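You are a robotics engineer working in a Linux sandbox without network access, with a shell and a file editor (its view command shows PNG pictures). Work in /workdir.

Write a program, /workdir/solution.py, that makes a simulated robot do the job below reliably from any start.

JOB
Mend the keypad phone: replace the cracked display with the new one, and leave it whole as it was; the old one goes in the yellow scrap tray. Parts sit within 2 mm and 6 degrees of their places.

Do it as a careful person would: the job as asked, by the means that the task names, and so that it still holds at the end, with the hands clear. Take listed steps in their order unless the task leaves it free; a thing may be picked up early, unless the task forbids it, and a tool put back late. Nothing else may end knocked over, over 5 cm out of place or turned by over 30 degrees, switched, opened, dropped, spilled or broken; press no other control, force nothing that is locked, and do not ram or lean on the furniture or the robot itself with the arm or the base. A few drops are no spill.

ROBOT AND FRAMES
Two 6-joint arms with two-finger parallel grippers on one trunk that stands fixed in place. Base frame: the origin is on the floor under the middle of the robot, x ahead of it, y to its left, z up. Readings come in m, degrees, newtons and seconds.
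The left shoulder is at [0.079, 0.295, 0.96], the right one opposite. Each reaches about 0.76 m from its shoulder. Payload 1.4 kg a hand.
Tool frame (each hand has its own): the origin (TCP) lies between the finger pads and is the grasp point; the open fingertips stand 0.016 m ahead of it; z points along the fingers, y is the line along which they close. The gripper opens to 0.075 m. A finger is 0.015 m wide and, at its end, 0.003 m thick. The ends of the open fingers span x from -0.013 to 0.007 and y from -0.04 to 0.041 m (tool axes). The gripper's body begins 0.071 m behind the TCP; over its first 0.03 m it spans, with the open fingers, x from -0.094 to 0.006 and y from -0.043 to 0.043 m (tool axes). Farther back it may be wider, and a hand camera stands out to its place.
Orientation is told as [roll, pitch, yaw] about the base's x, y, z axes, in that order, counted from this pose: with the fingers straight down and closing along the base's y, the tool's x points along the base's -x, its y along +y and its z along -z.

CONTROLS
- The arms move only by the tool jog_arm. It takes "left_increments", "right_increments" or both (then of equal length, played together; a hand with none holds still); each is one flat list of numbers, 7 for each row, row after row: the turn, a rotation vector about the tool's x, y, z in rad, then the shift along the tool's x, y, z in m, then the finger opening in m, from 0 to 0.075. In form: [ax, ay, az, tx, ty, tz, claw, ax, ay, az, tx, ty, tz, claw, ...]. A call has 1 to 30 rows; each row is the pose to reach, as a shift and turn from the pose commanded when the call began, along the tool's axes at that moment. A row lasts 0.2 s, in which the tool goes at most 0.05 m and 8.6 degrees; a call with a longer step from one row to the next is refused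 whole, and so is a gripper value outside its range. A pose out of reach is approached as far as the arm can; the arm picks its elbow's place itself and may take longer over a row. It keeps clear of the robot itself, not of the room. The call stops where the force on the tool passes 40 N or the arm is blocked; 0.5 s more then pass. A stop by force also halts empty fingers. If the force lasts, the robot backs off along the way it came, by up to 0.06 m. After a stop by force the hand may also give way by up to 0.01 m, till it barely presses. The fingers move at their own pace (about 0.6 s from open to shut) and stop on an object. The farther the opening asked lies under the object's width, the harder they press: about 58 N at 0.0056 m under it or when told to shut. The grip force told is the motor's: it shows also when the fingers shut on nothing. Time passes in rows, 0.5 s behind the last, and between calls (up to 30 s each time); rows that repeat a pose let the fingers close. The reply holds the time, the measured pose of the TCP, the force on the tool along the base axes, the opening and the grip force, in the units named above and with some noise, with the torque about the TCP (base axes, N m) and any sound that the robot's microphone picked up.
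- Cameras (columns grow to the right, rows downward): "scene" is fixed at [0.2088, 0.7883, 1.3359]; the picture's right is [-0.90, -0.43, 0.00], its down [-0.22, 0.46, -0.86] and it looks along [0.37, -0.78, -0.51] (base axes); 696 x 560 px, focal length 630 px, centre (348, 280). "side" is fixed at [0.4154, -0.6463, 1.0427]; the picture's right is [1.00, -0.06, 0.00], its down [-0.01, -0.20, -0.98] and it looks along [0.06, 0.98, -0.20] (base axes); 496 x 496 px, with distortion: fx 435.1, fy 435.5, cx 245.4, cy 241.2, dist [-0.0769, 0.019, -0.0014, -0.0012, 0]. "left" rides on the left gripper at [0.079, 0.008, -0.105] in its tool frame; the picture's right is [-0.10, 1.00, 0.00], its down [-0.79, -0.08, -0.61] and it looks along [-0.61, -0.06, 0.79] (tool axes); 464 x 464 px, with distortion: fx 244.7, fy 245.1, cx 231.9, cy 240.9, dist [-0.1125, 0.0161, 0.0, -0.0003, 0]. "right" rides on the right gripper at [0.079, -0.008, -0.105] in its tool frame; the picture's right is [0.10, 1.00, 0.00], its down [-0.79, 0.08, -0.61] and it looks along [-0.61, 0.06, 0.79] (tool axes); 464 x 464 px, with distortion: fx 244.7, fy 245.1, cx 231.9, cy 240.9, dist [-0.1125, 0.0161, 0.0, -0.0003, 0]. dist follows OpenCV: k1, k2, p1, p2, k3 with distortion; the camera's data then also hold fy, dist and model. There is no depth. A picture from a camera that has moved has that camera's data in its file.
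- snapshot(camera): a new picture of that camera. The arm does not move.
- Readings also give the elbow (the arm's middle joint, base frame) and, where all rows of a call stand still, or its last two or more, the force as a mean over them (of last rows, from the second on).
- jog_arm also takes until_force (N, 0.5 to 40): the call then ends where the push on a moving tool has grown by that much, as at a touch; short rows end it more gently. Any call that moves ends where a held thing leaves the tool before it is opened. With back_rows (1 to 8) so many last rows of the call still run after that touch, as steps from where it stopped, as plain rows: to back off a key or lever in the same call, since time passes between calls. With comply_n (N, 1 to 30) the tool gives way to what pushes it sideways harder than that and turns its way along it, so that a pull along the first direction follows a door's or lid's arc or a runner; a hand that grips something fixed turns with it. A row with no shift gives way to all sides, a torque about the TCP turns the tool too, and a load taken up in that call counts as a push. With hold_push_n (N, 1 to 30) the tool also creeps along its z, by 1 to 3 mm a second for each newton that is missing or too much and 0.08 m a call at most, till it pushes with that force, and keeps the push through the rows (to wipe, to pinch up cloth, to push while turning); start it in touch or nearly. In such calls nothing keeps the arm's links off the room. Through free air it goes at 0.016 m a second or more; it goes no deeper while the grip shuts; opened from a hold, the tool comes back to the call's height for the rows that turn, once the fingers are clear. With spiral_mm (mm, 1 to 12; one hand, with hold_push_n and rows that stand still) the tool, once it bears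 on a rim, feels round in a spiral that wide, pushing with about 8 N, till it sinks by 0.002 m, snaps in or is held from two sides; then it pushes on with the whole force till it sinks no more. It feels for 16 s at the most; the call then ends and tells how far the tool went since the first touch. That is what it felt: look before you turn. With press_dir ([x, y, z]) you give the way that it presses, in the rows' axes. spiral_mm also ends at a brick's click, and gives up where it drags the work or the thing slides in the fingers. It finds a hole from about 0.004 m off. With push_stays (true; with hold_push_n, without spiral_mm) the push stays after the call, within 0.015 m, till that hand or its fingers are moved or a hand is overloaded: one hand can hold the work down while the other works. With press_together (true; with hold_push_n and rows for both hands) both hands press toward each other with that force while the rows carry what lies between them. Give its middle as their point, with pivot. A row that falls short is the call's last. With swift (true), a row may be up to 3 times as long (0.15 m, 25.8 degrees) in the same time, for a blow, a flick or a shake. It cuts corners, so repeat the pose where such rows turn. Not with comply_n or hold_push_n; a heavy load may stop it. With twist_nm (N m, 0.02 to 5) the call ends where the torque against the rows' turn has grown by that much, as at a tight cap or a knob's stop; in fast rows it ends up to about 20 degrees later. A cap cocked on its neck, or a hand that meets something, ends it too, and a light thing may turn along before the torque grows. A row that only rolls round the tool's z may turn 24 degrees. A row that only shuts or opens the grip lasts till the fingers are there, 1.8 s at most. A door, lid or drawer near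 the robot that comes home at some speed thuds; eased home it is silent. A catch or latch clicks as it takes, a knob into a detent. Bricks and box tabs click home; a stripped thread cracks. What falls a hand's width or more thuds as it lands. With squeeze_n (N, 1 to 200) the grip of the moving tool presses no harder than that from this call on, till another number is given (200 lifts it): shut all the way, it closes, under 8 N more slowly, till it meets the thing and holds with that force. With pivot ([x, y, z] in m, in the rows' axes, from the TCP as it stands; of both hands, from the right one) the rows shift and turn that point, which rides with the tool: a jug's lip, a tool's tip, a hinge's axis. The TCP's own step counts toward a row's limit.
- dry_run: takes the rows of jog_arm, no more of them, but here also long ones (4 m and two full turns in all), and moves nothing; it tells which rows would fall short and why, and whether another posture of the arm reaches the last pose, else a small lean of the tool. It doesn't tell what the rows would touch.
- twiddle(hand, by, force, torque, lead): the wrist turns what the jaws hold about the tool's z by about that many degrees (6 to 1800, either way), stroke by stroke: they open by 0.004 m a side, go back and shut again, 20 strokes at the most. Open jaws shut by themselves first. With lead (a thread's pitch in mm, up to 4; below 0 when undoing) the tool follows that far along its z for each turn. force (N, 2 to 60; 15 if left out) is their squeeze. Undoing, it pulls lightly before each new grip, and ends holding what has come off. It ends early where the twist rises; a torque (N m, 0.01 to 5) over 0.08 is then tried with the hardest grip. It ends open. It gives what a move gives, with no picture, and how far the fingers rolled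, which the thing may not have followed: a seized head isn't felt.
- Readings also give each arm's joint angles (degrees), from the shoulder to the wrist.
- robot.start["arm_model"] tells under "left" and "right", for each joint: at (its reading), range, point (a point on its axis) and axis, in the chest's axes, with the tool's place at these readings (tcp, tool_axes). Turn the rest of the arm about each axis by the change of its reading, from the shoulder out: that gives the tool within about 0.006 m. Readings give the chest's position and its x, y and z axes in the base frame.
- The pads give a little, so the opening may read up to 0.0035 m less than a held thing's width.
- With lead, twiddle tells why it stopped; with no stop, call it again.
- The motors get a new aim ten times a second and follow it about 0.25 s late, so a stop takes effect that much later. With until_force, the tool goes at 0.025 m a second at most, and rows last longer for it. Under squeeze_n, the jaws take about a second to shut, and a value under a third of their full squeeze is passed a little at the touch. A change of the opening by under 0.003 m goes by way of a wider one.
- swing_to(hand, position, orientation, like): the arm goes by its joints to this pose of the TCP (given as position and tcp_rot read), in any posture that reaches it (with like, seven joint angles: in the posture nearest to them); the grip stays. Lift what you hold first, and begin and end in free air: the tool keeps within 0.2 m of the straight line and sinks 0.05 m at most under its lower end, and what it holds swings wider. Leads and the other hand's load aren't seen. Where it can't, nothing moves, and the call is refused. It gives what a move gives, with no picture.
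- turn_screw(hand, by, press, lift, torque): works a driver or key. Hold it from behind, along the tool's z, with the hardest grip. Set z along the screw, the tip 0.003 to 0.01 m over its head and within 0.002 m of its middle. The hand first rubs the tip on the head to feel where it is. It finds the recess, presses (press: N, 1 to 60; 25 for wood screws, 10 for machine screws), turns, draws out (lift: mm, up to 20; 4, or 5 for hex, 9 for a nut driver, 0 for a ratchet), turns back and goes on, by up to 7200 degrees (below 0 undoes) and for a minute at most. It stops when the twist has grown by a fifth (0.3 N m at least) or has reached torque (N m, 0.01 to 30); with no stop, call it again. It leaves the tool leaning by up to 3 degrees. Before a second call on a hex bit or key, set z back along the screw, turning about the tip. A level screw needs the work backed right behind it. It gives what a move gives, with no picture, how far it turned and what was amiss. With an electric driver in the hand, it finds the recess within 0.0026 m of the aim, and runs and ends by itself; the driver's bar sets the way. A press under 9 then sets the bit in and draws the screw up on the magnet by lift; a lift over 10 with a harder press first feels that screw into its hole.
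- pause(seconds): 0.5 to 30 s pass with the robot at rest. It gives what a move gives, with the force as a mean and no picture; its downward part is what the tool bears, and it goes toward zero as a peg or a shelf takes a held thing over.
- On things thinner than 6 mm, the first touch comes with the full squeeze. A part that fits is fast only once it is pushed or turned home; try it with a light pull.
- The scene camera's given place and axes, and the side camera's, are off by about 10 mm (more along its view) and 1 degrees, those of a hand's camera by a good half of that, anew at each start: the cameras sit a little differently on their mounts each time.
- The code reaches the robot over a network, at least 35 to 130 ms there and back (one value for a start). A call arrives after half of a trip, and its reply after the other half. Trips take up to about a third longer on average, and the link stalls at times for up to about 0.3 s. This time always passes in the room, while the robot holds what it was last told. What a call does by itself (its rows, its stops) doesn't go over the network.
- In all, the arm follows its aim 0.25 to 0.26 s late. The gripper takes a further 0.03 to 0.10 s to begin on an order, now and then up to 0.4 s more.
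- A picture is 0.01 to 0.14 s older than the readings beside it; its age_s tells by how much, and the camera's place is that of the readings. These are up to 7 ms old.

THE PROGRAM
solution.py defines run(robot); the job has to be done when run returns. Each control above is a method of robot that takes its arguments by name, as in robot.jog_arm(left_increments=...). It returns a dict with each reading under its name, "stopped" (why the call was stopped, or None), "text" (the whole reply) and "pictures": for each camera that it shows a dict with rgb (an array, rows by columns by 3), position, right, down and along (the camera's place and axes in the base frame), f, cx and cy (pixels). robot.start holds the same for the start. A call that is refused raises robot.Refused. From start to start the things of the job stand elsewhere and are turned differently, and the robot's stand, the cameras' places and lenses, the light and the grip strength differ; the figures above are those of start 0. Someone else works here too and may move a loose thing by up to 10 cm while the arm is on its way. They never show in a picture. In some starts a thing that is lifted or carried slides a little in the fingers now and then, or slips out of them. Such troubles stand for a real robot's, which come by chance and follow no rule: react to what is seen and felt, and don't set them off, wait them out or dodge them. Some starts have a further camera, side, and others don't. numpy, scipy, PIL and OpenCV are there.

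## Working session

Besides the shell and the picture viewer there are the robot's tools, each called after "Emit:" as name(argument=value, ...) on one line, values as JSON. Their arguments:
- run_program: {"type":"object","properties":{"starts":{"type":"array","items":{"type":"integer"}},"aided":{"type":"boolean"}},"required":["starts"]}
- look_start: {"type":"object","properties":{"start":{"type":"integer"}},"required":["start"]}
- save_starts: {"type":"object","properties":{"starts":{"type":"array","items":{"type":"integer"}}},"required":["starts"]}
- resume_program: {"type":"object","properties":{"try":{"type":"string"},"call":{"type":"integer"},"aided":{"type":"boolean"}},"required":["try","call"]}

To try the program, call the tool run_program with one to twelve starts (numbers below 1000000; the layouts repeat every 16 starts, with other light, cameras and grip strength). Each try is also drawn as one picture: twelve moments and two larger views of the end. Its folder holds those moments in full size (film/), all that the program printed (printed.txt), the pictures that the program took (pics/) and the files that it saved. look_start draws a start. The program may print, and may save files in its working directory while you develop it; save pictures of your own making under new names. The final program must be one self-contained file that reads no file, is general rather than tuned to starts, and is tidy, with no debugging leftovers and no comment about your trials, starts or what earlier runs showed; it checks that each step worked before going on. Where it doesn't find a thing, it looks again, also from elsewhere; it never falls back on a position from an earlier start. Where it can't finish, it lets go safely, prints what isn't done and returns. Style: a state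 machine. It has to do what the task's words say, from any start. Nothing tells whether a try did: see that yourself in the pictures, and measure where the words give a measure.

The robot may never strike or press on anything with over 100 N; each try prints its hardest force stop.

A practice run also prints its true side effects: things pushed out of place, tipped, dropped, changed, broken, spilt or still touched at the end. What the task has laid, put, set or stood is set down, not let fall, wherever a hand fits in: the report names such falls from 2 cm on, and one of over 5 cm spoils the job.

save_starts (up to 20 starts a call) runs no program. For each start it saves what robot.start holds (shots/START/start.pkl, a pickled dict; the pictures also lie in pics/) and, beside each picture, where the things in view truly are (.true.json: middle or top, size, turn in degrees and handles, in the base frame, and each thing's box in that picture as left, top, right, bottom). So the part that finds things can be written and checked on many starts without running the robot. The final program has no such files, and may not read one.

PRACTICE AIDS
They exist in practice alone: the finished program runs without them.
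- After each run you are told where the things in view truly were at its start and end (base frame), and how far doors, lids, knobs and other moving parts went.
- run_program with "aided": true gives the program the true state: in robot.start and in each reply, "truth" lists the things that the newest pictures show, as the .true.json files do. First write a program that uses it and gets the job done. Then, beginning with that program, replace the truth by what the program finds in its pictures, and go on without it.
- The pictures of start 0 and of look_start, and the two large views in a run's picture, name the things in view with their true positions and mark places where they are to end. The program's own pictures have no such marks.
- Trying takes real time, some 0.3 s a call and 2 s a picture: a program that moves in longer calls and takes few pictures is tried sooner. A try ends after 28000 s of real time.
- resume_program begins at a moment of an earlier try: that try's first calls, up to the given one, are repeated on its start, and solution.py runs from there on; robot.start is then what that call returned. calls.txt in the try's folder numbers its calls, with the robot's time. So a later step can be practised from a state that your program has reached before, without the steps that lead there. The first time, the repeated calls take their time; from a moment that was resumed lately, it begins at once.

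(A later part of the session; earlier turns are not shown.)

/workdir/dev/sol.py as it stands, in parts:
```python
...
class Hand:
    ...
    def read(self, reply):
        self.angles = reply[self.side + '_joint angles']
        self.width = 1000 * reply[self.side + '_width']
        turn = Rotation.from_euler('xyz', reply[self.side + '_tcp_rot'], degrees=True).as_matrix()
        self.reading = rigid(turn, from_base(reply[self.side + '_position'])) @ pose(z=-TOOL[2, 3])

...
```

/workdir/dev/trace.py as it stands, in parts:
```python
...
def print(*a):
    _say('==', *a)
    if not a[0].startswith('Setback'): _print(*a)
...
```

```bash
cd /workdir; sed -n 900,1330p dev/sol.py
```

```text
        return seen is not None

    def see_lost(self, view, centre):
        """Find the part anywhere round centre, however it lies."""
        part, mask = self.part, view.without(self.loose_parts())
        for shape in part.sides:
            seen = view.locate(shape, centre, FALLEN, 120, 180, shape.rests(), mask, share=.7, sure=.9,
                               allow=lambda frame: shape.check(view, frame) and self.may_lie(frame))
            if seen is not None:
                part.shape = shape
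                self.note(seen)
                return True
        return False

    def note(self, seen):
        """Keep where the part in turn was seen. One that is fast in the phone is best told by the vice."""
        part = self.part
        if not (part.fast and np.abs(apply(seen - part.pose, part.shape.corners)).max() < 4):
            part.put(self.nearest_fixture(seen), seen)

    def may_lie(self, frame):
        """Whether the part would rest on something, and short of the leaflet with its pictures of the parts."""
        gap = self.gap(apply(frame, grid(*self.part.shape.size[:2] - 8)))
        return -6 - self.part.shape.size[2] < gap < 6 and frame[0, 3] < self.extent()[1] + 20

    def seat_error(self):
        return untwist(inv(self.vice.pose @ self.part.seat) @ self.part.pose)

    def grip_error(self):
        return (inv(self.part.pose) @ self.hand.pose - self.grip)[:3, 3]

    def arrived(self):
        """Whether the part lies where this step wants it; in the phone, its catch must have snapped and held."""
        fixture, place = self.steps[0].fixture, self.part.pose
        if fixture is self.vice:
            return self.link.catches > 0 and (np.abs(self.seat_error()) < (2, 2, 3.5, 4, 4, 4)).all()
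        if fixture is self.mat:
            return apart(place, self.goals()[0]) < 15
        inside = np.abs((inv(fixture.pose) @ place)[:2, 3]) < fixture.shape.size[:2] / 2 - 15
        return inside.all() and place[2, 3] < 15

    # ---- moving

    def clearance(self, frame):
        return HIGH if self.vice.pose is None or self.vice.distance(frame) < 45 else LOW

    def above(self, frame):
        return raised(frame, max(22, self.clearance(frame) - frame[2, 3]))

    def travel(self, goal):
        """Rise clear, then go to goal on a low way that passes over everything."""
        hand = self.hand
        clearance = self.clearance(hand.pose)
        if hand.pose[2, 3] < clearance - 6:
            hand.move(raised(hand.pose, clearance - hand.pose[2, 3]))
        if hand.pose[2, 3] < clearance - 15:
            raise Setback('the hand does not come clear')
        hand.follow([raised(p, max(0, self.clearance(p) - p[2, 3])) for p in line(hand.pose, goal, 22)])

    def withdraw(self):
        hand = self.hand
        if apart(hand.pose, hand.home) > 30:
            hand.move(raised(hand.pose, max(0, HIGH - hand.pose[2, 3])))
            self.travel(hand.home)

    def use(self, hand):
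        if hand is not self.hand:
            self.withdraw()
            self.hand = hand

    def release(self):
        """Note that the hand no longer bears its part."""
        part, self.hand.holding = self.hand.holding, None
        part.put(self.nearest_fixture(part.pose), part.pose)

    def back_off(self, opening):
        """Loosen the fingers, take the push off them, loosen them further and rise."""
        hand = self.hand
        overhead = self.above(hand.pose)
        hand.grip(opening)
        hand.anchor_aim()
        hand.grip(np.clip(hand.width + np.copysign(14, opening - self.part.hold.width), 0, 75))
        hand.move(overhead, 5)

    def let_go(self):
        """Open while the hand still pushes, since the least pull may undo a catch."""
        self.release()
        self.back_off(self.part.hold.leaving)

    # ---- planning

    def perches(self):
        """The part's place on the ribbed mat, if it has one."""
        ribs = {self.frame: pose(0, RIBS[1].y, 13.6), self.cover: pose(0, RIBS[2].y, 10.5)}
        return [self.mat.pose @ ribs[self.part]] if self.part in ribs else []

    def goals(self):
        """The poses in which the part may end this step. In the tray its nose is up where the reach calls for it."""
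        fixture = self.steps[0].fixture
        if fixture is self.tray:
            return [rigid(hand.bearing(fixture.pose), fixture.pose[:3, 3])
                    @ pose(-12, 0, 6 + 18 * np.sin(np.radians(pitch)), 0, -pitch)
                    for pitch, hand in product(range(0, 37, 4), self.hands)]
        return self.perches() if fixture is self.mat else [fixture.pose @ self.part.seat]

    def has_room(self, place, spare=0):
        """Whether the part and the fingertips would rest on bare bench, with nothing higher than a mat near by."""
        size = self.part.shape.size[:2] + 2 * spare
        return all(self.gap(apply(place, grid(*size + extra))) > -top for extra, top in (((0, 14), 1), ((26, 34), 3)))

    def free_places(self):
        """Poses among the things on the bench where the part may rest, from halfway to its goal outward."""
        front = self.extent()[0] + self.part.shape.radius
        middle = (self.part.pose + self.steps[0].fixture.pose) / 2
        spots = [self.vice.pose @ pose(x, y) for x in range(-160, 21, 20) for y in range(-330, 331, 20)]
        spots = sorted((spot for spot in spots if spot[0, 3] > front), key=lambda spot: apart(spot, middle))
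        places = (spot @ pose(yaw=yaw) for spot in spots for yaw in (0, -30, 30, -60, 60, -90, 90))
        return chain(self.perches(), (place for place in places if self.has_room(place, 4)))

    def drawback(self, hold):
        """Grows with how far the fingers would run into things, and with the hold's misses so far."""
        tips = fingers(hold.coming).edges[:, :3]
        clash = -self.gap(apply(self.part.pose @ grip_pose(hold), tips))
        return max(clash, 0) + .7 * self.misses.count(hold) + 2 * self.part.holds.index(hold)

    def workable(self, hand, frame, margin):
        return hand.reaches(frame, margin) and hand.reaches(self.above(frame), margin)

    def fitting(self, choices, places, margin):
        """Those grips that work with the part at one of the places."""
        return (c for c in choices if any(self.workable(c.hand, place @ c.grip, margin) for place in places))

    def choices(self, hold):
        hands = sorted(self.hands, key=lambda hand: hand is not self.hand)
        return [Choice(tilt, hand, grip_pose(hold, tilt, turn)) for tilt, hand, turn in product(TILTS, hands, (0, 180))]

    def choose_way(self, hold, margin):
        """The least tilted grip for the whole way, else the best one to a stopover, and that place."""
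        part, goals = self.part, self.goals()
        takes = list(self.fitting(self.choices(hold), [part.pose], margin))
        if hold is part.holds[0] or self.steps[0].fixture is not self.vice:
            for choice in self.fitting(takes, goals, margin):
                return choice, None
        return self.choose_stopover(takes, margin)

    def choose_stopover(self, takes, margin):
        """The best of these grips, and a free place to which it brings the part for another grip to go on."""
        gives, ways = list(self.fitting(self.choices(self.part.holds[0]), self.goals(), margin)), []
        for place in self.free_places() if takes and gives else ():
            first = next(self.fitting(takes, [place], margin), None)
            second = first and next(self.fitting(gives, [place], margin), None)
            if second:
                ways.append((np.hypot(first.tilt, second.tilt), first, place))
            if len(ways) == 70:
                break
        return min(ways, key=lambda way: way[0])[1:] if ways else None

    def stop_at(self, place):
        fixture = None if place is None else self.nearest_fixture(place)
        self.stopover = fixture and (fixture, inv(fixture.pose) @ place)

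    def goal(self):
        """Where the held part is to go, or None if this hand cannot bring it there."""
        goals = [self.stopover[0].pose @ self.stopover[1]] if self.stopover else self.goals()
        return next((goal for margin in (MARGINS if self.stopover else self.margins) for goal in goals
                     if self.workable(self.hand, goal @ inv(self.part.offset), margin)), None)

    # ---- states

    def survey(self):
        pictures = self.link.robot.start['pictures']
        views = [hand.view(pictures[hand.side]) for hand in self.hands]
        views += [View(pictures[name], self.link.gains[name]) for name in self.link.fixed_cameras]
        for hand in self.hands:
            hand.anchor_aim()
        self.hand = self.hands[1]
        self.use(self.hands[0])
        missing = [f for f in self.fixtures if not self.spot(views, f)]
        for view in self.wide_views() if missing else ():
            missing = [f for f in missing if not self.spot([view], f)]
            if not missing:
                break
        if missing:
            print('Not found:', ', '.join(f.name for f in missing))
            return self.finish
        self.vice.shape = VICE
        for part in (self.cover, self.frame, self.old):
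            part.fasten(self.vice)
        square = pose(*self.spares.pose[:2, 3], 14, (yaw_of(self.spares.pose) + 45) % 90 - 45)
        self.new.put(self.spares, square)
        return self.plan

    def plan(self):
        part = self.part
        self.tries += 1
        if self.tries > MOST_TRIES:
            return self.finish
        if part is self.new and part.shape is DISPLAY_BACK:
            print(f'The {part.name} lies face down.')
            return self.finish
        holds = part.holds[:1] if part.fast else sorted(part.holds, key=self.drawback)
        for hold, (rank, margin) in product(holds, enumerate(MARGINS)):
            way = self.choose_way(hold, margin)
            if way:
                (_, hand, grip), place = way
                part.hold, self.grip, self.margins = hold, raised(grip, self.excess), MARGINS[:rank + 2]
                self.stop_at(place)
                self.use(hand)
                return self.approach
        print(f'No hand reaches the {part.name} and its place.')
        return self.finish

    def approach(self):
        hand, part = self.hand, self.part
        expected = part.pose
        hand.anchor_aim()
        hand.opening = part.hold.coming
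        self.travel(raised(self.above(expected @ self.grip), 8))
        if not self.see_part(self.look(widely=True)[0], LYING, 25, 10, heights(0, 5, -5)):
            return self.search
        moved = untwist(inv(expected) @ part.pose)
        if norm(moved[:3]) > 30 or norm(moved[3:]) > 12:
            return self.plan
        return self.grasp if self.workable(hand, part.pose @ self.grip, self.margins[-1]) else self.plan

    def grasp(self):
        hand, part, hold = self.hand, self.part, self.part.hold
        self.misses.append(hold)
        for height in (12, 1.5):
            hand.creep(part.pose @ raised(self.grip, height))
            if not self.see_part(self.look()[0]):
                return self.search
        if (np.abs(self.grip_error()) > (5, max(3.5, abs(hold.coming - hold.width) / 2 - 1), 7)).any():
            return self.plan
        for _ in range(4):
            if self.grip_error()[2] > .7:
                hand.nudge(-.65 * self.grip_error()[2] * part.pose[:3, 2])
        if hold.least >= 0:
            hand.relax()
        hand.grip(hold.asked, part.squeeze)
        if abs(hand.width - hold.width) < (1 if hold is part.holds[0] else 2.5):
            view, _ = self.look()
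            if ((self.see_part(view, PINCHED) or self.see_part(view, FALLEN))
                    and hold.least < hold.depth + self.grip_error()[2] < hold.most):
                self.misses, self.excess = [], 0.0
                return self.lift
        elif hand.width > hold.width + 3 and hold is part.holds[0]:
            self.excess = min(2.0, self.excess + np.clip(hold.depth + self.grip_error()[2] - 1, 0, 1))
        self.back_off(hold.coming)
        return self.plan

    def lift(self):
        """Draw the part straight up, out of its catches if it has any."""
        hand, part = self.hand, self.part
        start, stride = hand.pose, 2 if part.fast else 3
        part.put(hand, part.pose)
        hand.holding = part
        hand.move(raised(start, 24), stride)
        for _ in range(4):
            if hand.pose[2, 3] > start[2, 3] + 10:
                return self.go_back if self.link.catches < 0 and self.steps[0].fixture is self.vice else self.carry
            hand.nudge((0, 0, 10))
        self.let_go()
        return self.plan

    def go_back(self):
        """More catches have popped than snapped, so the part beneath has come loose: seat that one anew."""
        beneath = {self.cover: self.frame, self.frame: self.new}.get(self.part)
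        if beneath and self.returns < MOST_RETURNS:
            self.steps[:0] = [Step(self.part, self.mat), Step(beneath, self.vice)]
            self.returns, self.stopover = self.returns + 1, None
        elif beneath:
            print(f'Not sure that all is fast under the {self.part.name}.')
        self.link.catches = 0
        return self.carry

    def carry(self):
        hand, part, fixture = self.hand, self.part, self.steps[0].fixture
        for _ in range(4):
            goal = self.goal()
            if goal is None:
                break
            self.travel(self.above(goal @ inv(part.offset)))
            view, found = self.look(widely=True)
            if self.stopover:
                self.see_neighbours(view, found)
                if self.goal() is None or not (self.goal()[2, 3] > 5 or self.has_room(self.goal())):
                    break
                return self.set_down
            if found is not fixture:
                if not any(self.spot([view], fixture) for view in chain([view], self.wide_views())):
                    break
            elif self.goal() is not None and apart(self.goal(), part.pose) < 20:
                return self.seat if fixture is self.vice else self.set_down
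        return self.divert

    def divert(self):
        """Choose a stopover for the held part, since its way is barred."""
        self.tries += 1
        held = [Choice(0, self.hand, inv(self.part.offset))]
        for margin in MARGINS if self.tries < MOST_TRIES else ():
            way = self.choose_stopover(held, margin)
            if way:
                self.stop_at(way[1])
                return self.carry
        return self.finish

    def set_down(self):
        hand, part, fixture = self.hand, self.part, self.steps[0].fixture
        for height in (12, 0):
            goal = self.goal()
            if goal is None:
                raise Setback(f'the place for the {part.name} is out of reach')
            hand.creep(raised(goal, height) @ inv(part.offset))
            if height and self.look()[1] is not fixture and not self.stopover:
                raise Setback(f'the {fixture.name} is not where it was')
        hand.touch_down()
        self.let_go()
        return self.inspect

    def seat(self):
        """Bring the part just over its seat, square and centred."""
        hand, part = self.hand, self.part
        lead = np.zeros(2)
        for _ in range(5):
            hand.creep(self.vice.pose @ part.seat @ pose(*lead, part.clear) @ inv(part.offset))
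            found = self.look()[1]
            error = self.seat_error()
            if found is self.vice and norm(error[:2]) < 1.4 and abs(error[5]) < 1.5:
                return self.push_home
            lead = np.clip(lead - .4 * error[:2], -2, 2)
            hand.move(raised(hand.pose, part.clear + 16 - error[2]), 4)
        raise Setback(f'the {part.name} does not line up with its seat')

    def push_home(self):
        """Push until the catch snaps. Where it does not, the fingertips may be in the way: grip anew."""
        hand, part = self.hand, self.part
        if self.seat_error()[2] > 5:
            hand.creep(self.vice.pose @ part.seat @ inv(part.offset))
        for force in PUSHES:
            hand.press(force, 2)
            if self.link.catches > 0 or self.seat_error()[2] > 3:
                break
        if force > PUSHES[0]:
            hand.press(PUSHES[0])
        if self.link.catches <= 0:
            self.look()
            if (np.abs(self.seat_error()) > (1.7, 1.7, 5, 5, 5, 2)).any():
                raise Setback(f'the {part.name} catches on its way down')
        self.let_go()
        return self.inspect

    def inspect(self):
        """Look at the part that was let go."""
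        view, _ = self.look(widely=True)
        if not (self.see_part(view, LYING, 20, 15, heights(0, -5))
                or self.see_part(view, FALLEN, 40, 30, heights(0, -8))):
            return self.search
        return self.judge

    def judge(self):
        """Take the part up again unless it is where it belongs."""
        return self.advance if self.arrived() else self.plan

    def advance(self):
        if self.steps[0].fixture is self.vice:
            self.part.fasten(self.vice)
        self.steps.pop(0)
        self.tries, self.link.catches, self.stopover = 0, 0, None
        return self.plan if self.steps else self.finish

    def recover(self):
        """After a setback: go on if the part is still held, else look where it is."""
        if not self.part.base:
            return self.survey
        if self.hand.holding and self.hand.still_holds():
            return self.carry
        if self.hand.holding:
            self.release()
        if abs(self.hand.width - self.hand.opening) > 1:
            self.back_off(self.part.hold.coming)
        return self.search

    def search(self):
        """Look for the part from higher up, from several sides of the place where it was last."""
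        part = self.part
        last = pose(*part.pose[:2, 3], 0, yaw_of(part.pose))
        for x, y in ((0, 0), (0, 90), (0, -90), (-90, 0), (80, 0)):
            centre = pose(x, y) @ last
            outlooks = [pose(centre[0, 3] - back, centre[1, 3], 90, 0, -tilt)
                        for back, tilt in ((0, 0), (20, 10), (40, 20), (80, 25), (140, 25))]
            choice = next(((h, o) for o in outlooks for h in (self.hand, *self.hands) if h.reaches(o)), None)
            if choice:
                self.use(choice[0])
                self.travel(choice[1])
                self.hand.grip(75)
                if self.see_lost(self.look(widely=True)[0], centre):
                    return self.judge
        print(f'The {part.name} is not to be found.')
        return self.finish

    def finish(self):
        """Put down what is still held and take the hand away."""
        if self.hand.holding:
            self.hand.touch_down()
            self.let_go()
        self.withdraw()
        return None


def run(robot):
    Job(robot).run()
```

```bash
cd /workdir; cat dev/pop.py; cat dev/part.sh; tail -60 runs/044_start153/say.txt | cut -c1-200
```

```text
# ======== dev: an emulated stray pop
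_WHICH = [np.random.default_rng().choice(['cover', 'display frame'])]
_ins = Job.inspect
def _i(self):
    if _WHICH and self.part.name == _WHICH[0] and self.steps[0].fixture is self.vice:
        _WHICH.pop(); self.link.catches -= 1; _say('== STRAY')
    return _ins(self)
Job.inspect = _i
#!/bin/bash
# part.sh RUN from-pattern to-pattern
sed -n "/$2/,/$3/p" runs/$1/say.txt | grep -v "swing\|VICE reach 8 OK\|MAT reach 8 OK\|TRAY reach 8 OK\|reach 6 OK\|back_off.grip\|withdraw\|reach 15 OK" | sed -e 's/grip \[.*rise/rise/' -e 's/  */ /g' -e 's/\[ /[/g' -e 's/ \]/]/g' -e 's/ lag \[[^]]*\]//' | cut -c1-125
580 l approach.travel t 927.4 [406.9 412.2  55.6  -0.7  -2.8  13.6] err [-2.9 -2.  -0.4] lag [ 0.  -2.4 -3.1] F [4.1, 0.9, -1.1] w 66.4 el 96
      581 RIBBED_MAT reach 35 OK 143/166 x1 d [-3.  -0.2  3.2 -0.9  0.8  0.1] 0.0
      581 COVER reach 25 OK 142/142 x1 d [-0.1  0.1  0.2  0.2  0.1  0.1] 0.0
      hand in part [-1.6 -2.6 43.5  0.6 -4.4 -0.1] grip [ 0.   0.   4.7  0.  -4.   0. ] rise -0.1 lean [ 0.7 -1.7 -0. ]
== grasp cover
582 l grasp.creep t 931.3 [407.8 415.2  26.5  -0.   -3.6  13.6] err [ 1.  -0.1  0.1] lag [3.5 1.  5. ] F [-0.2, -0.3, 1.9] w 66.4 el 97
      583 RIBBED_MAT reach 8 OK 133/151 x1 d [ 0.2  0.4 -0.   0.  -0.1 -0. ] 0.0
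      583 COVER reach 12 OK 141/142 x1 d [ 0.1 -0.  -0.  -0.1 -0.   0. ] 0.0
      hand in part [ 0.7 -0.4 17.   0.4 -4.2 -0. ] grip [ 0.   0.   4.7  0.  -4.   0. ] rise -0.2 lean [ 0.7 -1.6 -0. ]
584 l grasp.creep t 933.6 [406.4 415.4  16.2  -0.2  -3.2  13.8] err [-0.5  0.1  0.4] lag [2.1 0.9 5.3] F [-1.3, 1.2, 1.9] w 66.4 el 97
      585 RIBBED_MAT reach 8 OK 118/141 x10 d [-0.1 -0.4  0.  -0.  -0.1 -0. ] 0.4
      585 COVER reach 12 OK 136/142 x1 d [ 0.  -0.1 -0.1 -0.2  0.1 -0. ] 0.0
      hand in part [-0.6  0.4  6.6  0.5 -3.9  0.1] grip [ 0.   0.   4.7  0.  -4.   0. ] rise -0.2 lean [ 0.7 -1.5 -0. ]
586 l grasp.nudge t 935.1 [407.  415.4  15.4  -0.1  -3.2  13.7]  lag [2.8 0.9 5.8] F [0.3, -0.2, 1.9] w 66.4 el 97
587 l grasp.nudge t 936.0 [407.  415.5  14.2  -0.1  -3.2  13.7]  lag [2.8 1.1 5.4] F [0.6, 0.0, 0.4] w 66.4 el 97
588 l relax.press t 937.0 [406.6 415.4  14.6  -0.   -3.1  13.7]  lag [-0.8 -0.2 -0.6] F [-0.1, -0.1, -1.9] w 66.4 el 97
589 l grasp.grip t 938.4 [408.3 415.6  14.5  -0.   -3.4  13.6]  lag [ 0.9  0.  -0.7] F [2.8, 0.0, 0.2] w 47.2 el 97
      590 RIBBED_MAT reach 8 OK 116/137 x10 d [ 0.1 -0.3 -0.4  0.1 -0.  -0.1] 0.4
      590 COVER reach 12 OK 117/126 x1 d [ 1.3  0.8  1.3  0.7 -0.5  0.1] 0.0
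      hand in part [-0.2 -0.2  4.  -0.2 -3.7  0.1] grip [ 0.   0.   4.7  0.  -4.   0. ] rise 0.0 lean [ 0.6 -1.5 -0. ]
== lift cover
591 l lift.move t 941.1 [406.2 414.6  36.2  -0.3  -3.   13.7] err [-2.1 -0.3 -2.7] lag [-4.3 -1.6 -7.7] F [-0.4, 0.4, -2.2] w 47.2 el 96
== carry cover
592 l travel.move t 941.9 [405.2 414.4  46.2  -0.4  -2.7  13.7] err [-1.  -0.  -1.8] lag [-3.2 -1.  -6.8] F [3.4, 1.0, -2.3] w 47.2 el 95
593 l carry.travel t 945.1 [488.  153.6  63.6  -0.2  -3.6  -1.7] err [-1.8  0.4  0.6] lag [0.  0.8 3.7] F [-6.3, 3.2, -0.3] w 46.9 el 59
      594 COVER reach 15 OK 126/129 x1 d [-0.5 -0.1 -4.   0.   1.1 -0.1] 0.0
      held [ 0.1 -0.   8.  -0.2 -4.8  0.2]
      594 VICE reach 35 OK 105/123 x1 d [-0.3 -0.6 -3.4  0.5 -0.3  0.2] 0.0
== seat cover
595 l seat.creep t 948.0 [489.8 152.7  51.8  -0.5  -4.9  -1.1] err [ 0.4  0.5 -0.2] lag [-0.   0.7 -0.1] F [1.3, -0.3, -0.2] w 46.9 el 63
      596 COVER reach 15 OK 121/129 x1 d [ 0.1 -0.  -0.1  0.  -0.   0. ] 0.0
      held [-0.   0.   8.1 -0.3 -4.8  0.2]
      596 VICE reach 8 OK 104/122 x4 d [ 0.4 -0.2  0.5 -0.1  0.2 -0.3] 0.2
      seat error [-0.2  0.6 10.2 -0.  -0.3  0.6]
== push_home cover
      seat error [-0.2  0.6 10.2 -0.  -0.3  0.6]
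597 l push_home.creep t 950.3 [490.4 152.2  46.4  -0.3  -5.3  -1.5] err [0.5 0.2 5.3] lag [0.4 0.2 9.8] F [-3.8, 0.9, 2.8] w 46.9 el 64
598 l push_home.press t 953.2 [489.9 153.9  44.   -0.1  -5.2  -1.4]  lag [ 6.1 -1.6 15.6] F [-2.3, 0.5, 5.2] w 46.9 el 64
      seat error [-0.   1.9  2.9  0.2 -0.4  0.3]
   !! 599 jog_arm ['heard: pop'] None
599 l push_home.press t 956.4 [489.6 154.   43.6  -0.2  -5.3  -1.4]  lag [10.  -4.7 26.3] F [-3.1, 1.0, 8.4] w 46.9 el 65
      seat error [-0.3  1.9  2.5  0.1 -0.5  0.3]
   !! 600 jog_arm ['heard: snap'] None
600 l push_home.press t 959.4 [489.6 153.8  43.   -0.1  -5.3  -1.4]  lag [14.2 -6.8 34.8] F [-0.7, 0.6, 10.9] w 46.9 el 65
      seat error [-0.3  1.7  1.9  0.2 -0.5  0.3]
   !! 601 jog_arm ['heard: snap'] None
601 l push_home.press t 961.0 [489.8 153.1  43.9  -0.1  -5.4  -1.5]  lag [ 7.  -3.9 18.8] F [-0.3, -0.1, 6.5] w 46.9 el 65
602 l back_off.grip t 962.1 [487.7 153.6  37.8   0.2  -4.8  -1.5]  lag [ 4.8 -3.4 12.6] F [-0.6, -0.7, 1.8] w 66.2 el 65
603 swing [486.8 153.5 789.8] [ 0.4 -3.3 -1.5] -> [485.1 153.8 788.5] [0.4, -3.0, -1.5] 962.9
604 l back_off.grip t 964.0 [486.2 154.1  37.1   0.3  -4.6  -1.6]  lag [-1.5  0.5 -0.7] F [-3.7, 1.3, -0.4] w 75.0 el 65
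605 l back_off.move t 965.8 [487.6 153.2  61.2   0.1  -4.6  -1.6] err [-2.2  0.  -4.7] lag [ -3.8   0.7 -10.8] F [-3.1, 2.6, -1.5] w 75.0 el 62
== inspect cover
      606 VICE reach 35 OK 120/152 x22 d [-0.  -0.5  2.7 -0.1 -0.5  0.5] 1.1
      606 COVER reach 20 OK 138/142 x1 d [-0.1 -0.5 -2.2 -0.3  1.9 -0.3] 0.0
      hand in part [-2.2  1.  25.2  0.3 -5.4 -0. ] grip [ 0.   0.   4.7  0.  -4.   0. ] rise 0.3 lean [ 0.2 -1.  -0. ]
      seat error [-0.1  0.5  0.5 -0.2  1.3 -0.1]
== advance cover
== finish 
607 l withdraw.move t 967.9 [486.3 153.9  59.9   0.4  -3.9  -1.6] err [-1.4  0.6 -3.1] lag [-3.   1.1 -9.1] F [-0.2, 0.0, -0.8] w 75.0 el 62
608 l withdraw.travel t 971.7 [269.7 370.9 200.7   0.4  -0.1  -0.1] err [-0.3  0.9  0.7] lag [ 3.4 -0.4 -0.5] F [2.1, -1.1, 1.6] w 75.0 el 111
```

```bash
cd /workdir; ls runs/044_start153 runs/044_start153/film; cat runs/044_start153/printed.txt | tail; grep -n "!!\|^== advance\|STRAY\|go_back\|^== push_home\|^== lift" runs/044_start153/say.txt | cut -c1-120 | tail -70
```

```text
runs/044_start153:
calls.txt
film
film.png
log.pkl
pics
printed.txt
say.txt
solution.py

runs/044_start153/film:
00_0s.png
01_34s.png
02_60s.png
03_101s.png
04_158s.png
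05_239s.png
06_309s.png
07_389s.png
08_482s.png
09_665s.png
10_821s.png
11_972s.png
49:== lift cover
50:   !! 18 jog_arm ['heard: pop'] None
73:== advance cover
123:== lift display frame
124:   !! 58 jog_arm ['heard: pop'] None
147:== advance display frame
169:   !! 82 jog_arm ['heard: pop'] None
261:== lift cracked display
311:== lift cracked display
336:== advance cracked display
361:== lift new display
381:== push_home new display
383:   !! 199 jog_arm ['heard: snap'] None
394:== advance new display
419:== lift display frame
439:== push_home display frame
441:   !! 226 jog_arm ['heard: snap'] None
453:== advance display frame
477:== lift cover
491:== push_home cover
498:   !! 253 jog_arm ['heard: pop'] None
501:   !! 254 jog_arm ['heard: snap'] None
511:== STRAY
541:== lift cover
543:== go_back cover
565:== advance cover
614:== lift display frame
615:   !! 313 jog_arm ['heard: pop'] None
617:== go_back display frame
639:== advance display frame
720:   !! 372 jog_arm ['heard: pop'] None
781:   !! 408 jog_arm ['heard: pop'] None
809:   !! 423 jog_arm ['heard: snap'] None
874:== lift new display
875:   !! 461 jog_arm ['heard: pop'] None
877:== go_back new display
889:== push_home new display
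892:   !! 467 jog_arm ['heard: snap'] None
894:   !! 468 jog_arm ['heard: pop'] None
928:== lift new display
947:== push_home new display
949:   !! 494 jog_arm ['heard: snap'] None
960:== advance new display
985:== lift display frame
999:== push_home display frame
1040:   !! 538 jog_arm ['heard: snap'] None
1045:== lift display frame
1046:   !! 540 jog_arm ['heard: pop'] None
1059:== push_home display frame
1061:   !! 545 jog_arm ['heard: snap'] None
1064:   !! 547 jog_arm ['heard: pop'] None
1093:   !! 562 jog_arm ['heard: snap'] None
1098:== lift display frame
1099:   !! 564 jog_arm ['heard: pop'] None
1118:== push_home display frame
1121:   !! 573 jog_arm ['heard: snap'] None
1132:== advance display frame
1157:== lift cover
1171:== push_home cover
1176:   !! 599 jog_arm ['heard: pop'] None
1179:   !! 600 jog_arm ['heard: snap'] None
1182:   !! 601 jog_arm ['heard: snap'] None
1193:== advance cover
```

View /workdir/runs/044_start153/film.png

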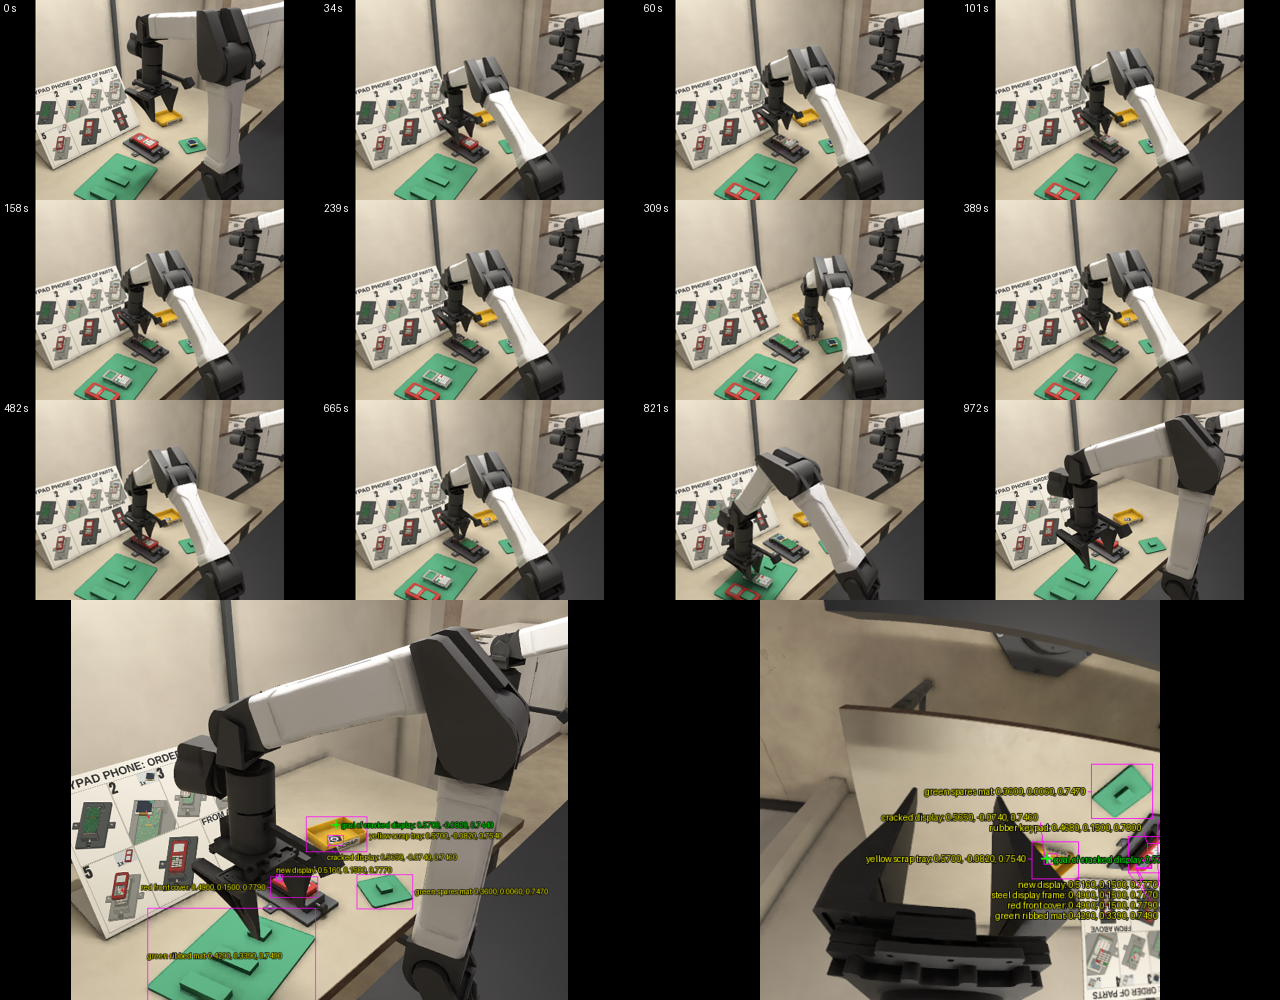

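```bash
cd /workdir; sed -n 485,545p runs/044_start153/say.txt | grep -v "swing\|reach 8 OK\|reach 15 OK\|hand in part" | sed -e 's/  */ /g' | cut -c1-150; echo ......;  sed -n 1105,1135p runs/044_start153/say.txt | grep -v "swing\|reach 8 OK\|reach 15 OK\|hand in part" | sed -e 's/  */ /g' | cut -c1-150
```

```text
== seat cover
248 l seat.creep t 473.6 [488.4 152.1 51.6 -0.6 -6.4 -1.3] err [-0.1 0.3 -1.6] lag [-1.6 0.8 -4.6] F [2.2, -0.1, 0.0] w 47.0 el 67
 held [-1.3 0. 9.4 -0.1 -6.5 0.2]
 seat error [-0.3 -0.2 9.3 -0.5 -0.1 0.1]
== push_home cover
 seat error [-0.3 -0.2 9.3 -0.5 -0.1 0.1]
250 l push_home.creep t 475.7 [489.7 152.2 46.8 -0.2 -6.9 -1.3] err [ 1.1 -0.2 4.4] lag [ 1.7 -0.4 9.4] F [-3.4, 1.5, 2.6] w 47.0 el 68
251 l push_home.press t 478.6 [489.1 153.2 45. -0.2 -6.7 -1.2] lag [ 7.4 -2.5 16. ] F [-2.0, 0.5, 5.6] w 47.0 el 68
 seat error [ 0.5 0.8 2.6 -0. -0.2 0.3]
252 l push_home.press t 481.6 [488.8 153.8 44.3 -0.1 -6.7 -1.2] lag [11.8 -4.6 25.8] F [-5.2, 0.9, 8.9] w 47.0 el 68
 seat error [ 0.1 1.4 1.9 0.1 -0.2 0.3]
 !! 253 jog_arm ['heard: pop'] None
253 l push_home.press t 484.6 [488.4 153.4 43.8 0. -6.7 -1.3] lag [16.2 -7.4 34.5] F [-1.5, 0.4, 10.7] w 47.0 el 68
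 seat error [-0.2 1.1 1.4 0.2 -0.2 0.2]
 !! 254 jog_arm ['heard: snap'] None
254 l push_home.press t 486.1 [488.6 153.3 44.8 -0.1 -6.7 -1.2] lag [ 8.1 -3.5 18.7] F [-1.4, 0.3, 7.0] w 47.0 el 68
 held [-1.8 0. 10.2 -0.1 -8.4 0.1]
 seat error [ 0.5 -0.8 1.6 0.6 0.9 0.4]
256 l back_off.grip t 487.7 [482.9 154.9 33.1 0.9 -6.1 -1.3] lag [ 2.5 -1.9 6.9] F [-3.0, 1.8, 1.4] w 66.0 el 69
258 l back_off.grip t 489.6 [483. 154.8 33.4 0.9 -6.1 -1.3] lag [ 0.1 -0.1 0.3] F [-0.5, -0.6, 0.5] w 74.6 el 69
259 l back_off.move t 491.6 [486.2 154.6 62.9 0.7 -6.8 -1.2] err [-2.8 1.3 -4. ] lag [ -4.5 1.6 -10. ] F [-0.3, -0.4, -1.9] w 74.6 el 66
== STRAY
== inspect cover
 260 VICE reach 35 OK 129/152 x22 d [ 0.6 -0.8 2.7 0.6 -1.1 0.5] 1.2
 260 COVER reach 20 OK 135/142 x1 d [-0.4 1.4 -1.3 -0.7 0.2 -1.2] 0.0
== plan cover
 hold 0 [0.0, np.float64(6.4)] left [ 0. 0. 4.7 0. -4. 0. ] stop None
== approach cover
262 l approach.travel t 495.4 [488.5 152.9 72.8 -0.1 -2.8 -2.1] err [-1.2 -0.4 1.8] lag [ 0. -1.7 4.7] F [-5.4, 1.0, 0.1] w 65.9 el 57
 263 VICE reach 35 OK 118/151 x22 d [ 0.5 0.7 -2. -0. -0.7 -0.3] 1.2
 263 COVER reach 25 OK 138/142 x1 d [-0.1 -0.3 1.7 -0.2 0.9 0.3] 0.0
== grasp cover
264 l grasp.creep t 500.5 [488.9 153.6 51.4 -0.2 -2.1 -2.1] err [-0.8 -0.2 -0.2] lag [ 1.1 -0.8 5.8] F [-3.5, 1.0, 1.8] w 65.9 el 60
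 265 COVER reach 12 OK 137/142 x1 d [-0.1 -0.1 -0. -0.1 -0.3 -0. ] 0.0
266 l grasp.creep t 502.6 [489.9 152.4 41.8 -0.3 -2.7 -2.2] err [ 0.3 -1.4 0.6] lag [ 2.2 -2. 6.6] F [-0.4, 1.8, 1.1] w 65.9 el 60
 267 COVER reach 12 OK 135/142 x1 d [-0.1 -0. 0.1 -0. -0.1 0. ] 0.0
268 l grasp.nudge t 504.2 [490. 152.1 41. -0.3 -2.9 -2.2] lag [ 2.4 -2.3 7.4] F [-0.4, -0.7, -0.2] w 65.9 el 60
269 l grasp.nudge t 505.1 [490.2 152.5 41.1 -0.3 -2.9 -2.2] lag [ 2.6 -1.9 8.3] F [0.9, -0.3, 0.9] w 65.9 el 60
270 l grasp.nudge t 506.1 [489.6 152.8 38.7 -0.3 -2.8 -2.2] lag [ 2. -1.6 6.7] F [3.8, -1.3, 0.6] w 65.9 el 61
271 l relax.press t 507.3 [489.1 152. 37.4 -0.3 -2.8 -2.3] lag [-0.9 -0.6 -2.8] F [5.5, -2.5, -1.4] w 65.9 el 61
272 l grasp.grip t 508.8 [488. 153.4 37.3 -0.1 -2.4 -2.2] lag [-2. 0.8 -2.9] F [-0.6, -0.2, 0.6] w 47.4 el 61
 273 COVER reach 12 OK 121/124 x1 d [-0.2 -0.2 0.8 0.2 -0.9 0.7] 0.0
== lift cover
274 l lift.move t 511.3 [485.7 153.5 57.5 0.1 -2.6 -2.3] err [-2.2 0.1 -4. ] lag [ -3.8 0.7 -10.1] F [-0.3, 0.5, -1.5] w 47.4 el 59
== go_back cover
== carry cover
275 l carry.travel t 514.5 [405.3 412.7 46.4 0. -4. 12.2] err [-0.1 0.8 -1.6] lag [-1.3 -0.2 -3.8] F [2.1, 0.4, -1.0] w 47.4 el 97
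......
 566 VICE reach 35 OK 112/132 x22 d [ 0.1 1.1 -0.9 0. -0.1 0.2] 1.3
== seat display frame
567 l seat.creep t 906.5 [510.6 152.8 45.6 0.2 -8.3 -1.7] err [ 1.2 -1.1 1.4] lag [ 3.2 -1.8 7.6] F [-0.1, 0.8, 1.3] w 39.2 el 61
 held [18.7 0. 3.4 0.1 -8.3 0.1]
 seat error [ 1.5 -0.8 7.4 0. -0.1 -0.1]
569 l seat.move t 908.4 [508.9 153.6 55.5 0.4 -7.7 -1.8] err [-1.6 0.7 -4.9] lag [ -3.2 1.3 -11.2] F [0.3, -0.4, -1.9] w 39.2 el 59
570 l seat.creep t 910.6 [509.4 153.8 44.4 0.1 -8.5 -1.7] err [ 1. -0.3 -0.1] lag [-0.2 0.1 -2.3] F [2.4, -0.9, 0.2] w 39.2 el 62
 held [18.6 0.1 3.5 0.2 -8. 0.1]
 seat error [ 0.1 0.4 5.2 -0.3 -0.6 -0.2]
== push_home display frame
 seat error [ 0.1 0.4 5.2 -0.3 -0.6 -0.2]
572 l push_home.creep t 913.1 [508.7 153.4 41.6 0.1 -7.9 -1.6] err [-0.3 -0.1 3. ] lag [ 1.4 -0.6 6.3] F [-5.9, 2.1, -0.2] w 39.2 el 61
 !! 573 jog_arm ['heard: snap'] None
573 l push_home.press t 916.3 [508.4 153.7 40. 0.2 -7.8 -1.7] lag [ 8.7 -3.2 17.5] F [1.6, 0.1, 4.8] w 39.2 el 60
574 l back_off.grip t 917.5 [501.7 156.1 27.9 0.6 -6.2 -1.7] lag [ 2. -0.8 5.5] F [-1.9, 0.6, 1.1] w 53.2 el 61
576 l back_off.grip t 919.4 [501.8 155.7 27.2 0.6 -6.3 -1.7] lag [ 0.1 -0.4 -0.7] F [2.2, -0.3, -0.1] w 66.9 el 62
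577 l back_off.move t 921.5 [508.7 153.6 62.4 0.3 -7.6 -1.7] err [ 0.3 -0.1 -0.6] lag [-1.4 0.3 -6.9] F [4.3, -1.5, -0.9] w 66.9 el 58
== inspect display frame
 578 VICE reach 35 OK 120/148 x22 d [ 0.6 -0.5 1.2 0.2 -0.9 -0.1] 1.2
 578 FRAME reach 20 OK 180/182 x1 d [0.5 0. 0.2 0. 1.2 0.1] 0.0
 seat error [-0.1 0.2 1.7 0.1 1.4 -0.1]
== advance display frame
== plan cover
 hold 0 [0.0, np.float64(5.5)] left [ 0. 0. 4.7 0. -4. 0. ] stop None
== approach cover
```

```bash
cd /workdir; cat > dev/cz.py <<'EOF'
import sys,glob,re,numpy as np
def nums(s): return [float(x) for x in re.findall(r'-?\d+\.?\d*',s)]
rows=[]
for d in sorted(sum([glob.glob(f'runs/{a}*') for a in sys.argv[1:]],[])):
    try: L=open(d+'/say.txt').read().splitlines()
    except: continue
    i=0
    while i<len(L):
        if L[i].startswith('== push_home'):
            name=L[i][13:].strip(); j=i
            while j>0 and 'held [' not in L[j]: j-=1
            held=nums(L[j].split('[')[1])
            zs=[];snd=[];k=i+1;insp=None;adv=False;seen_i=False;errs=[]
            while k<len(L):
                l=L[k]
                if l.startswith('== inspect'): seen_i=True
                elif l.startswith('== advance'): adv=True;break
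                elif l.startswith('== ') and not l.startswith('== judge') and 'STRAY' not in l: break
                if 'push_home.press' in l: zs.append(nums(l.split('[')[1].split(']')[0])[2])
                if '!!' in l: snd+=re.findall('snap|pop',l)
                if 'seat error' in l:
                    e=nums(l.split('[')[1])
                    if seen_i: insp=e
                    else: errs.append(e)
                k+=1
            seat={'cover':33,'display frame':35,'new display':35}[name]
            if zs: rows.append((d[5:],name,min(zs)-held[2]-seat,len(zs),snd,insp,adv,held[2]))
            i=k
        else: i+=1
for name in ('cover','display frame','new display'):
    R=[r for r in rows if r[1]==name]
    c=[r for r in R if r[4]==['snap'] and r[6] and r[5]]
    z=np.array([r[2] for r in c]); I=np.array([r[5] for r in c])
    print(name,len(R),'clean',len(c),'z pct',np.round(np.percentile(z,[0,5,50,95,100]),1),'presses',np.bincount([r[3] for r in c]))
    print('  insp mean',np.round(I.mean(0),2),'sd',np.round(I.std(0),2),'max',np.abs(I).max(0))
    for r in R:
        if r not in c and (name=='cover' or 'pop' in r[4]): print('   ',r[0],round(r[2],1),r[3],' '.join(r[4]),r[5],'ADV' if r[6] else '','held',r[7])
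EOF
python3 dev/cz.py 03 04
```

```text
cover 93 clean 80 z pct [-1.4 -1.2 -0.3  1.1  1.7] presses [ 0 79  0  1]
  insp mean [0.05 0.01 0.06 0.07 0.39 0.  ] sd [0.28 0.17 0.57 0.2  0.59 0.15] max [0.7 0.9 1.9 0.7 2.1 0.4]
    031_start32 -0.5 4 pop snap pop snap None  held 5.1
    034_start70 3.6 1  None  held 2.8
    035_start74 -0.6 4 snap pop None  held 2.1
    035_start74 0.6 4 pop snap None  held 3.7
    035_start74 5.6 1  None  held 2.7
    035_start79 -0.8 3 pop snap snap [0.2, 0.1, 0.3, 0.3, 1.0, 0.0] ADV held 3.6
    036_start88 1.1 4 pop snap None  held 4.4
    036_start94 3.8 1  None  held 5.2
    038_start110 0.2 4 pop snap None  held 3.5
    043_start132 3.2 1  None  held 3.4
    044_start144 -0.9 1 snap None  held 5.1
    044_start153 1.4 4 pop snap None  held 9.4
    044_start153 1.9 4 pop snap snap [-0.1, 0.5, 0.5, -0.2, 1.3, -0.1] ADV held 8.1
display frame 114 clean 83 z pct [-2.3 -1.9 -0.7  1.1  1.5] presses [ 0 81  0  1  1]
  insp mean [ 0.16 -0.   -0.07 -0.13 -0.02 -0.03] sd [0.16 0.14 0.59 0.4  0.42 0.17] max [0.5 0.5 1.7 0.9 1.4 0.4]
    035_start76 -1.2 1 pop snap snap [0.3, -0.0, -0.6, -0.3, -0.2, -0.4] ADV held 3.5
    037_start102 -0.3 3 snap pop None  held 1.6
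    043_start137 -1.3 3 snap pop None  held 4.2
    043_start165 -2.2 4 snap pop pop None  held 2.6
    044_start153 1.7 1 snap pop None  held 3.8
new display 102 clean 85 z pct [-1.5 -0.9 -0.1  1.1  2.1] presses [ 0 83  0  2]
  insp mean [-0.46  0.03  0.8   0.07  0.25  0.15] sd [0.27 0.06 0.59 0.25 0.37 0.35] max [1.1 0.2 3.  1.7 1.5 1.4]
    034_start68 -0.7 1 snap pop None  held 4.1
    034_start69 -0.8 1 pop None  held 2.7
    035_start77 0.5 1 snap pop None  held 3.7
    035_start79 0.4 1 snap pop None  held 0.9
    036_start84 -0.5 1 snap pop None  held 3.6
    037_start100 -1.2 1 pop None  held 2.2
    037_start99 -0.5 3 snap pop None  held 1.6
    038_start116 -0.8 1 snap pop None  held 2.4
    043_start120 1.1 1 snap pop None  held 0.8
    043_start137 1.0 1 snap pop None  held 1.5
    044_start153 2.2 1 snap pop None  held 1.7
```

```bash
cd /workdir; for r in 031_start32 035_start74 035_start79 036_start88 038_start110; do echo "#### $r"; sed -n "/== push_home cover/,/== inspect/p" runs/$r/say.txt | grep "!!\|push_home\|seat error\|held" | sed -e 's/  */ /g' -e 's/\[ /[/g' -e 's/ lag \[[^]]*\]//' -e 's/ t [0-9.]* / /' | cut -c1-110 | head -24; done
```

```text
#### 031_start32
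== push_home cover
 seat error [0.5 -0.2 12.1 0.2 -0.5 0.2]
339 l push_home.creep [543.2 200.5 41.5 -1.9 -24.5 -2.7] err [1.5 0.3 3.4] F [0.9, -0.6, 1.7] w 47.1 el 88
 !! 340 jog_arm ['heard: pop'] None
340 l push_home.press [540.9 200.3 39.1 -1.8 -23.9 -2.6] F [-0.2, 0.2, 3.9] w 47.1 el 88
 seat error [-0.8 -0.1 1. 0.1 0.3 0.1]
 !! 341 jog_arm ['heard: snap'] None
341 l push_home.press [540.5 200. 38.3 -1.8 -23.9 -2.6] F [0.2, -0.1, 8.8] w 47.1 el 88
 seat error [-1.2 -0.4 0.2 0.1 0.3 0.1]
 !! 342 jog_arm ['heard: pop'] None
342 l push_home.press [539.9 200.9 37.6 -1.9 -23.7 -2.5] F [1.0, 0.4, 10.3] w 47.1 el 88
 seat error [-1.8 0.4 -0.5 -0. 0.5 0.2]
 !! 343 jog_arm ['heard: snap'] None
343 l push_home.press [541.2 200.5 38.9 -1.9 -24. -2.5] F [3.3, -0.2, 6.6] w 47.1 el 88
 held [0.6 0.1 5. -1.8 -25.6 0.6]
 seat error [-0.5 0.1 2. -0.1 1.4 0.1]
== push_home cover
 seat error [-0.5 -0.9 10.2 0.1 -0.2 -0. ]
366 l push_home.creep [543.6 201. 39.6 -0.3 -12.9 -3.5] err [0.3 0.6 1.8] F [1.0, -0.1, 2.4] w 46.9 el 66
 !! 367 jog_arm ['heard: snap'] None
367 l push_home.press [542.5 201.1 37.7 -0.3 -12.7 -3.5] F [-0.2, -0.1, 5.7] w 46.9 el 66
#### 035_start74
== push_home cover
 seat error [-1. 0.2 9.5 0.3 -0.1 -0.2]
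193 l push_home.creep [490.6 141.7 38. -1.9 -0.6 1.2] err [-0.4 0.2 2.8] F [-6.5, 2.3, 3.6] w 47.4 el 69
194 l push_home.press [490.4 142.1 36.1 -2. -0.7 1.3] F [1.6, 0.5, 6.1] w 47.4 el 69
 seat error [-0.7 0.5 0.9 0. -0.3 -0.1]
195 l push_home.press [490.8 142.4 35.4 -1.8 -0.7 1.4] F [0.9, -0.1, 8.4] w 47.4 el 69
 seat error [-0.3 0.8 0.2 0.2 -0.3 0. ]
196 l push_home.press [490.5 142.4 34.5 -1.7 -0.9 1.4] F [-1.9, 0.2, 10.9] w 47.4 el 70
 seat error [-0.5 0.8 -0.7 0.3 -0.5 0. ]
 !! 197 jog_arm ['heard: snap'] None
197 l push_home.press [491.1 142.5 36. -1.7 -1. 1.5] F [5.4, -1.6, 6.5] w 47.4 el 70
 !! 198 jog_arm ['heard: pop'] None
== push_home cover
 seat error [-0.2 1. 10.2 -0.1 -0.2 -0. ]
225 l push_home.creep [492.7 141.7 42.5 -0. -0.2 1.2] err [1.8 -0.7 5.8] F [-1.9, 1.2, 1.9] w 47.3 el 65
226 l push_home.press [491.4 142.1 39.3 0.1 0.3 1.2] F [0.3, 1.2, 4.2] w 47.3 el 65
 seat error [0.5 -0.3 2.6 -0.1 -0. -0. ]
227 l push_home.press [491.1 142.4 38.2 0.2 0.5 1.2] F [-3.2, 0.9, 7.3] w 47.3 el 65
 seat error [0.3 0.1 1.5 0. 0.2 -0. ]
 !! 228 jog_arm ['heard: pop'] None
228 l push_home.press [490.8 143. 37.3 0.1 0.4 1.3] F [-5.1, 1.2, 10.3] w 47.3 el 66
 seat error [0. 0.6 0.6 -0.1 0.1 0.1]
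 !! 229 jog_arm ['heard: snap'] None
229 l push_home.press [491.3 143. 38.7 0.1 0.4 1.3] F [-0.6, 0.3, 6.0] w 47.3 el 65
#### 035_start79
== push_home cover
 seat error [0.4 0.3 11.4 -0.3 -0.1 0.3]
 !! 194 jog_arm ['heard: pop'] None
194 l push_home.creep [387. 91. 39.3 0.1 0.3 -0.2] err [0.2 0.1 2.7] F [0.4, 1.2, 1.6] w 47.1 el 93
195 l push_home.press [387.4 91.4 37.6 0.4 0.4 -0.2] F [1.8, -1.0, 5.5] w 47.1 el 93
 seat error [0.5 0.5 1. -0.1 0. 0.3]
 !! 196 jog_arm ['heard: snap, snap'] None
196 l push_home.press [387.1 92. 35.8 0.9 0.2 -0.1] F [0.4, -0.5, 7.9] w 47.1 el 93
197 l push_home.press [386.9 91.9 36.1 0.9 0.2 -0.1] F [-3.0, 0.7, 7.3] w 47.1 el 93
#### 036_start88
== push_home cover
 seat error [0.7 0.5 10.7 0.3 -0.1 -0.1]
147 l push_home.creep [391.8 193. 41.3 -1.7 0.1 0.9] err [0.4 -0.3 3.9] F [1.4, -0.9, 4.4] w 47.1 el 106
 !! 148 jog_arm ['heard: pop'] None
148 l push_home.press [391.4 193.1 39.8 -1.6 0.1 0.8] F [1.2, -0.8, 5.0] w 46.8 el 106
 seat error [-0. -0.1 2.4 0.2 -0.2 -0.3]
149 l push_home.press [391.2 192.7 39.1 -1.6 0. 0.8] F [-0.9, 0.7, 6.9] w 46.8 el 106
 seat error [-0.3 -0.5 1.7 0.2 -0.3 -0.3]
150 l push_home.press [391. 192.8 38.5 -1.6 -0.2 0.7] F [-0.4, 0.3, 10.9] w 46.8 el 107
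 seat error [-0.4 -0.4 1.1 0.2 -0.5 -0.3]
 !! 151 jog_arm ['heard: snap'] None
151 l push_home.press [391.4 193.2 39.6 -1.8 -0.2 0.8] F [-0.7, 0.5, 6.1] w 46.8 el 106
 held [-0.2 -0. 4.6 -1.9 -1.9 0.4]
 seat error [-0.3 0.1 2.6 -0. 1.6 -0.1]
== push_home cover
 seat error [0.7 1.1 9.9 0. -0.5 -0.1]
174 l push_home.creep [390.5 192. 40.3 -0. 0.1 0.7] err [0.1 0.4 2.8] F [-0.4, 1.4, 2.2] w 47.0 el 105
 !! 175 jog_arm ['heard: snap'] None
175 l push_home.press [390. 192.3 37.5 -0.1 0.3 0.7] F [0.4, -0.1, 4.5] w 47.0 el 105
#### 038_start110
== push_home cover
 seat error [-1.1 -0.3 11.3 0.5 -0.3 -0.1]
173 l push_home.creep [490.5 200.5 40.2 -0.9 -0.5 -2. ] err [2. -0.2 3.7] F [-1.2, 0.6, 1.9] w 47.3 el 62
174 l push_home.press [489.4 200.5 37.7 -0.9 -0.4 -1.9] F [-2.4, 1.0, 5.2] w 47.3 el 62
 seat error [0.9 -0.2 1.2 0.1 -0.6 0. ]
 !! 175 jog_arm ['heard: pop'] None
175 l push_home.press [489.1 200. 37.2 -0.9 -0.6 -2. ] F [0.4, -0.3, 8.9] w 47.3 el 63
 seat error [0.7 -0.7 0.7 0.1 -0.8 -0.1]
176 l push_home.press [489.2 200.2 36.7 -0.9 -0.5 -2. ] F [0.0, -0.2, 10.7] w 47.3 el 62
 seat error [0.7 -0.5 0.2 0.1 -0.7 -0.1]
 !! 177 jog_arm ['heard: snap'] None
177 l push_home.press [489.5 200.9 37.8 -1. -0.7 -1.8] F [6.9, -1.4, 6.4] w 47.3 el 63
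 held [-0.8 -0. 3.3 -1.1 -1.9 0. ]
 seat error [0.3 0.1 1.4 0. 1.2 0.1]
== push_home cover
 seat error [0.6 0.1 12.9 -0.1 -0.1 0. ]
201 l push_home.creep [488.3 199.6 38.6 0.3 0.2 -1.6] err [0.3 -0.6 1.6] F [-2.3, 0.8, 2.3] w 47.4 el 61
 !! 202 jog_arm ['heard: snap'] None
202 l push_home.press [488.3 200.2 37. 0.4 0.3 -1.5] F [0.5, -0.2, 5.7] w 47.4 el 61
```

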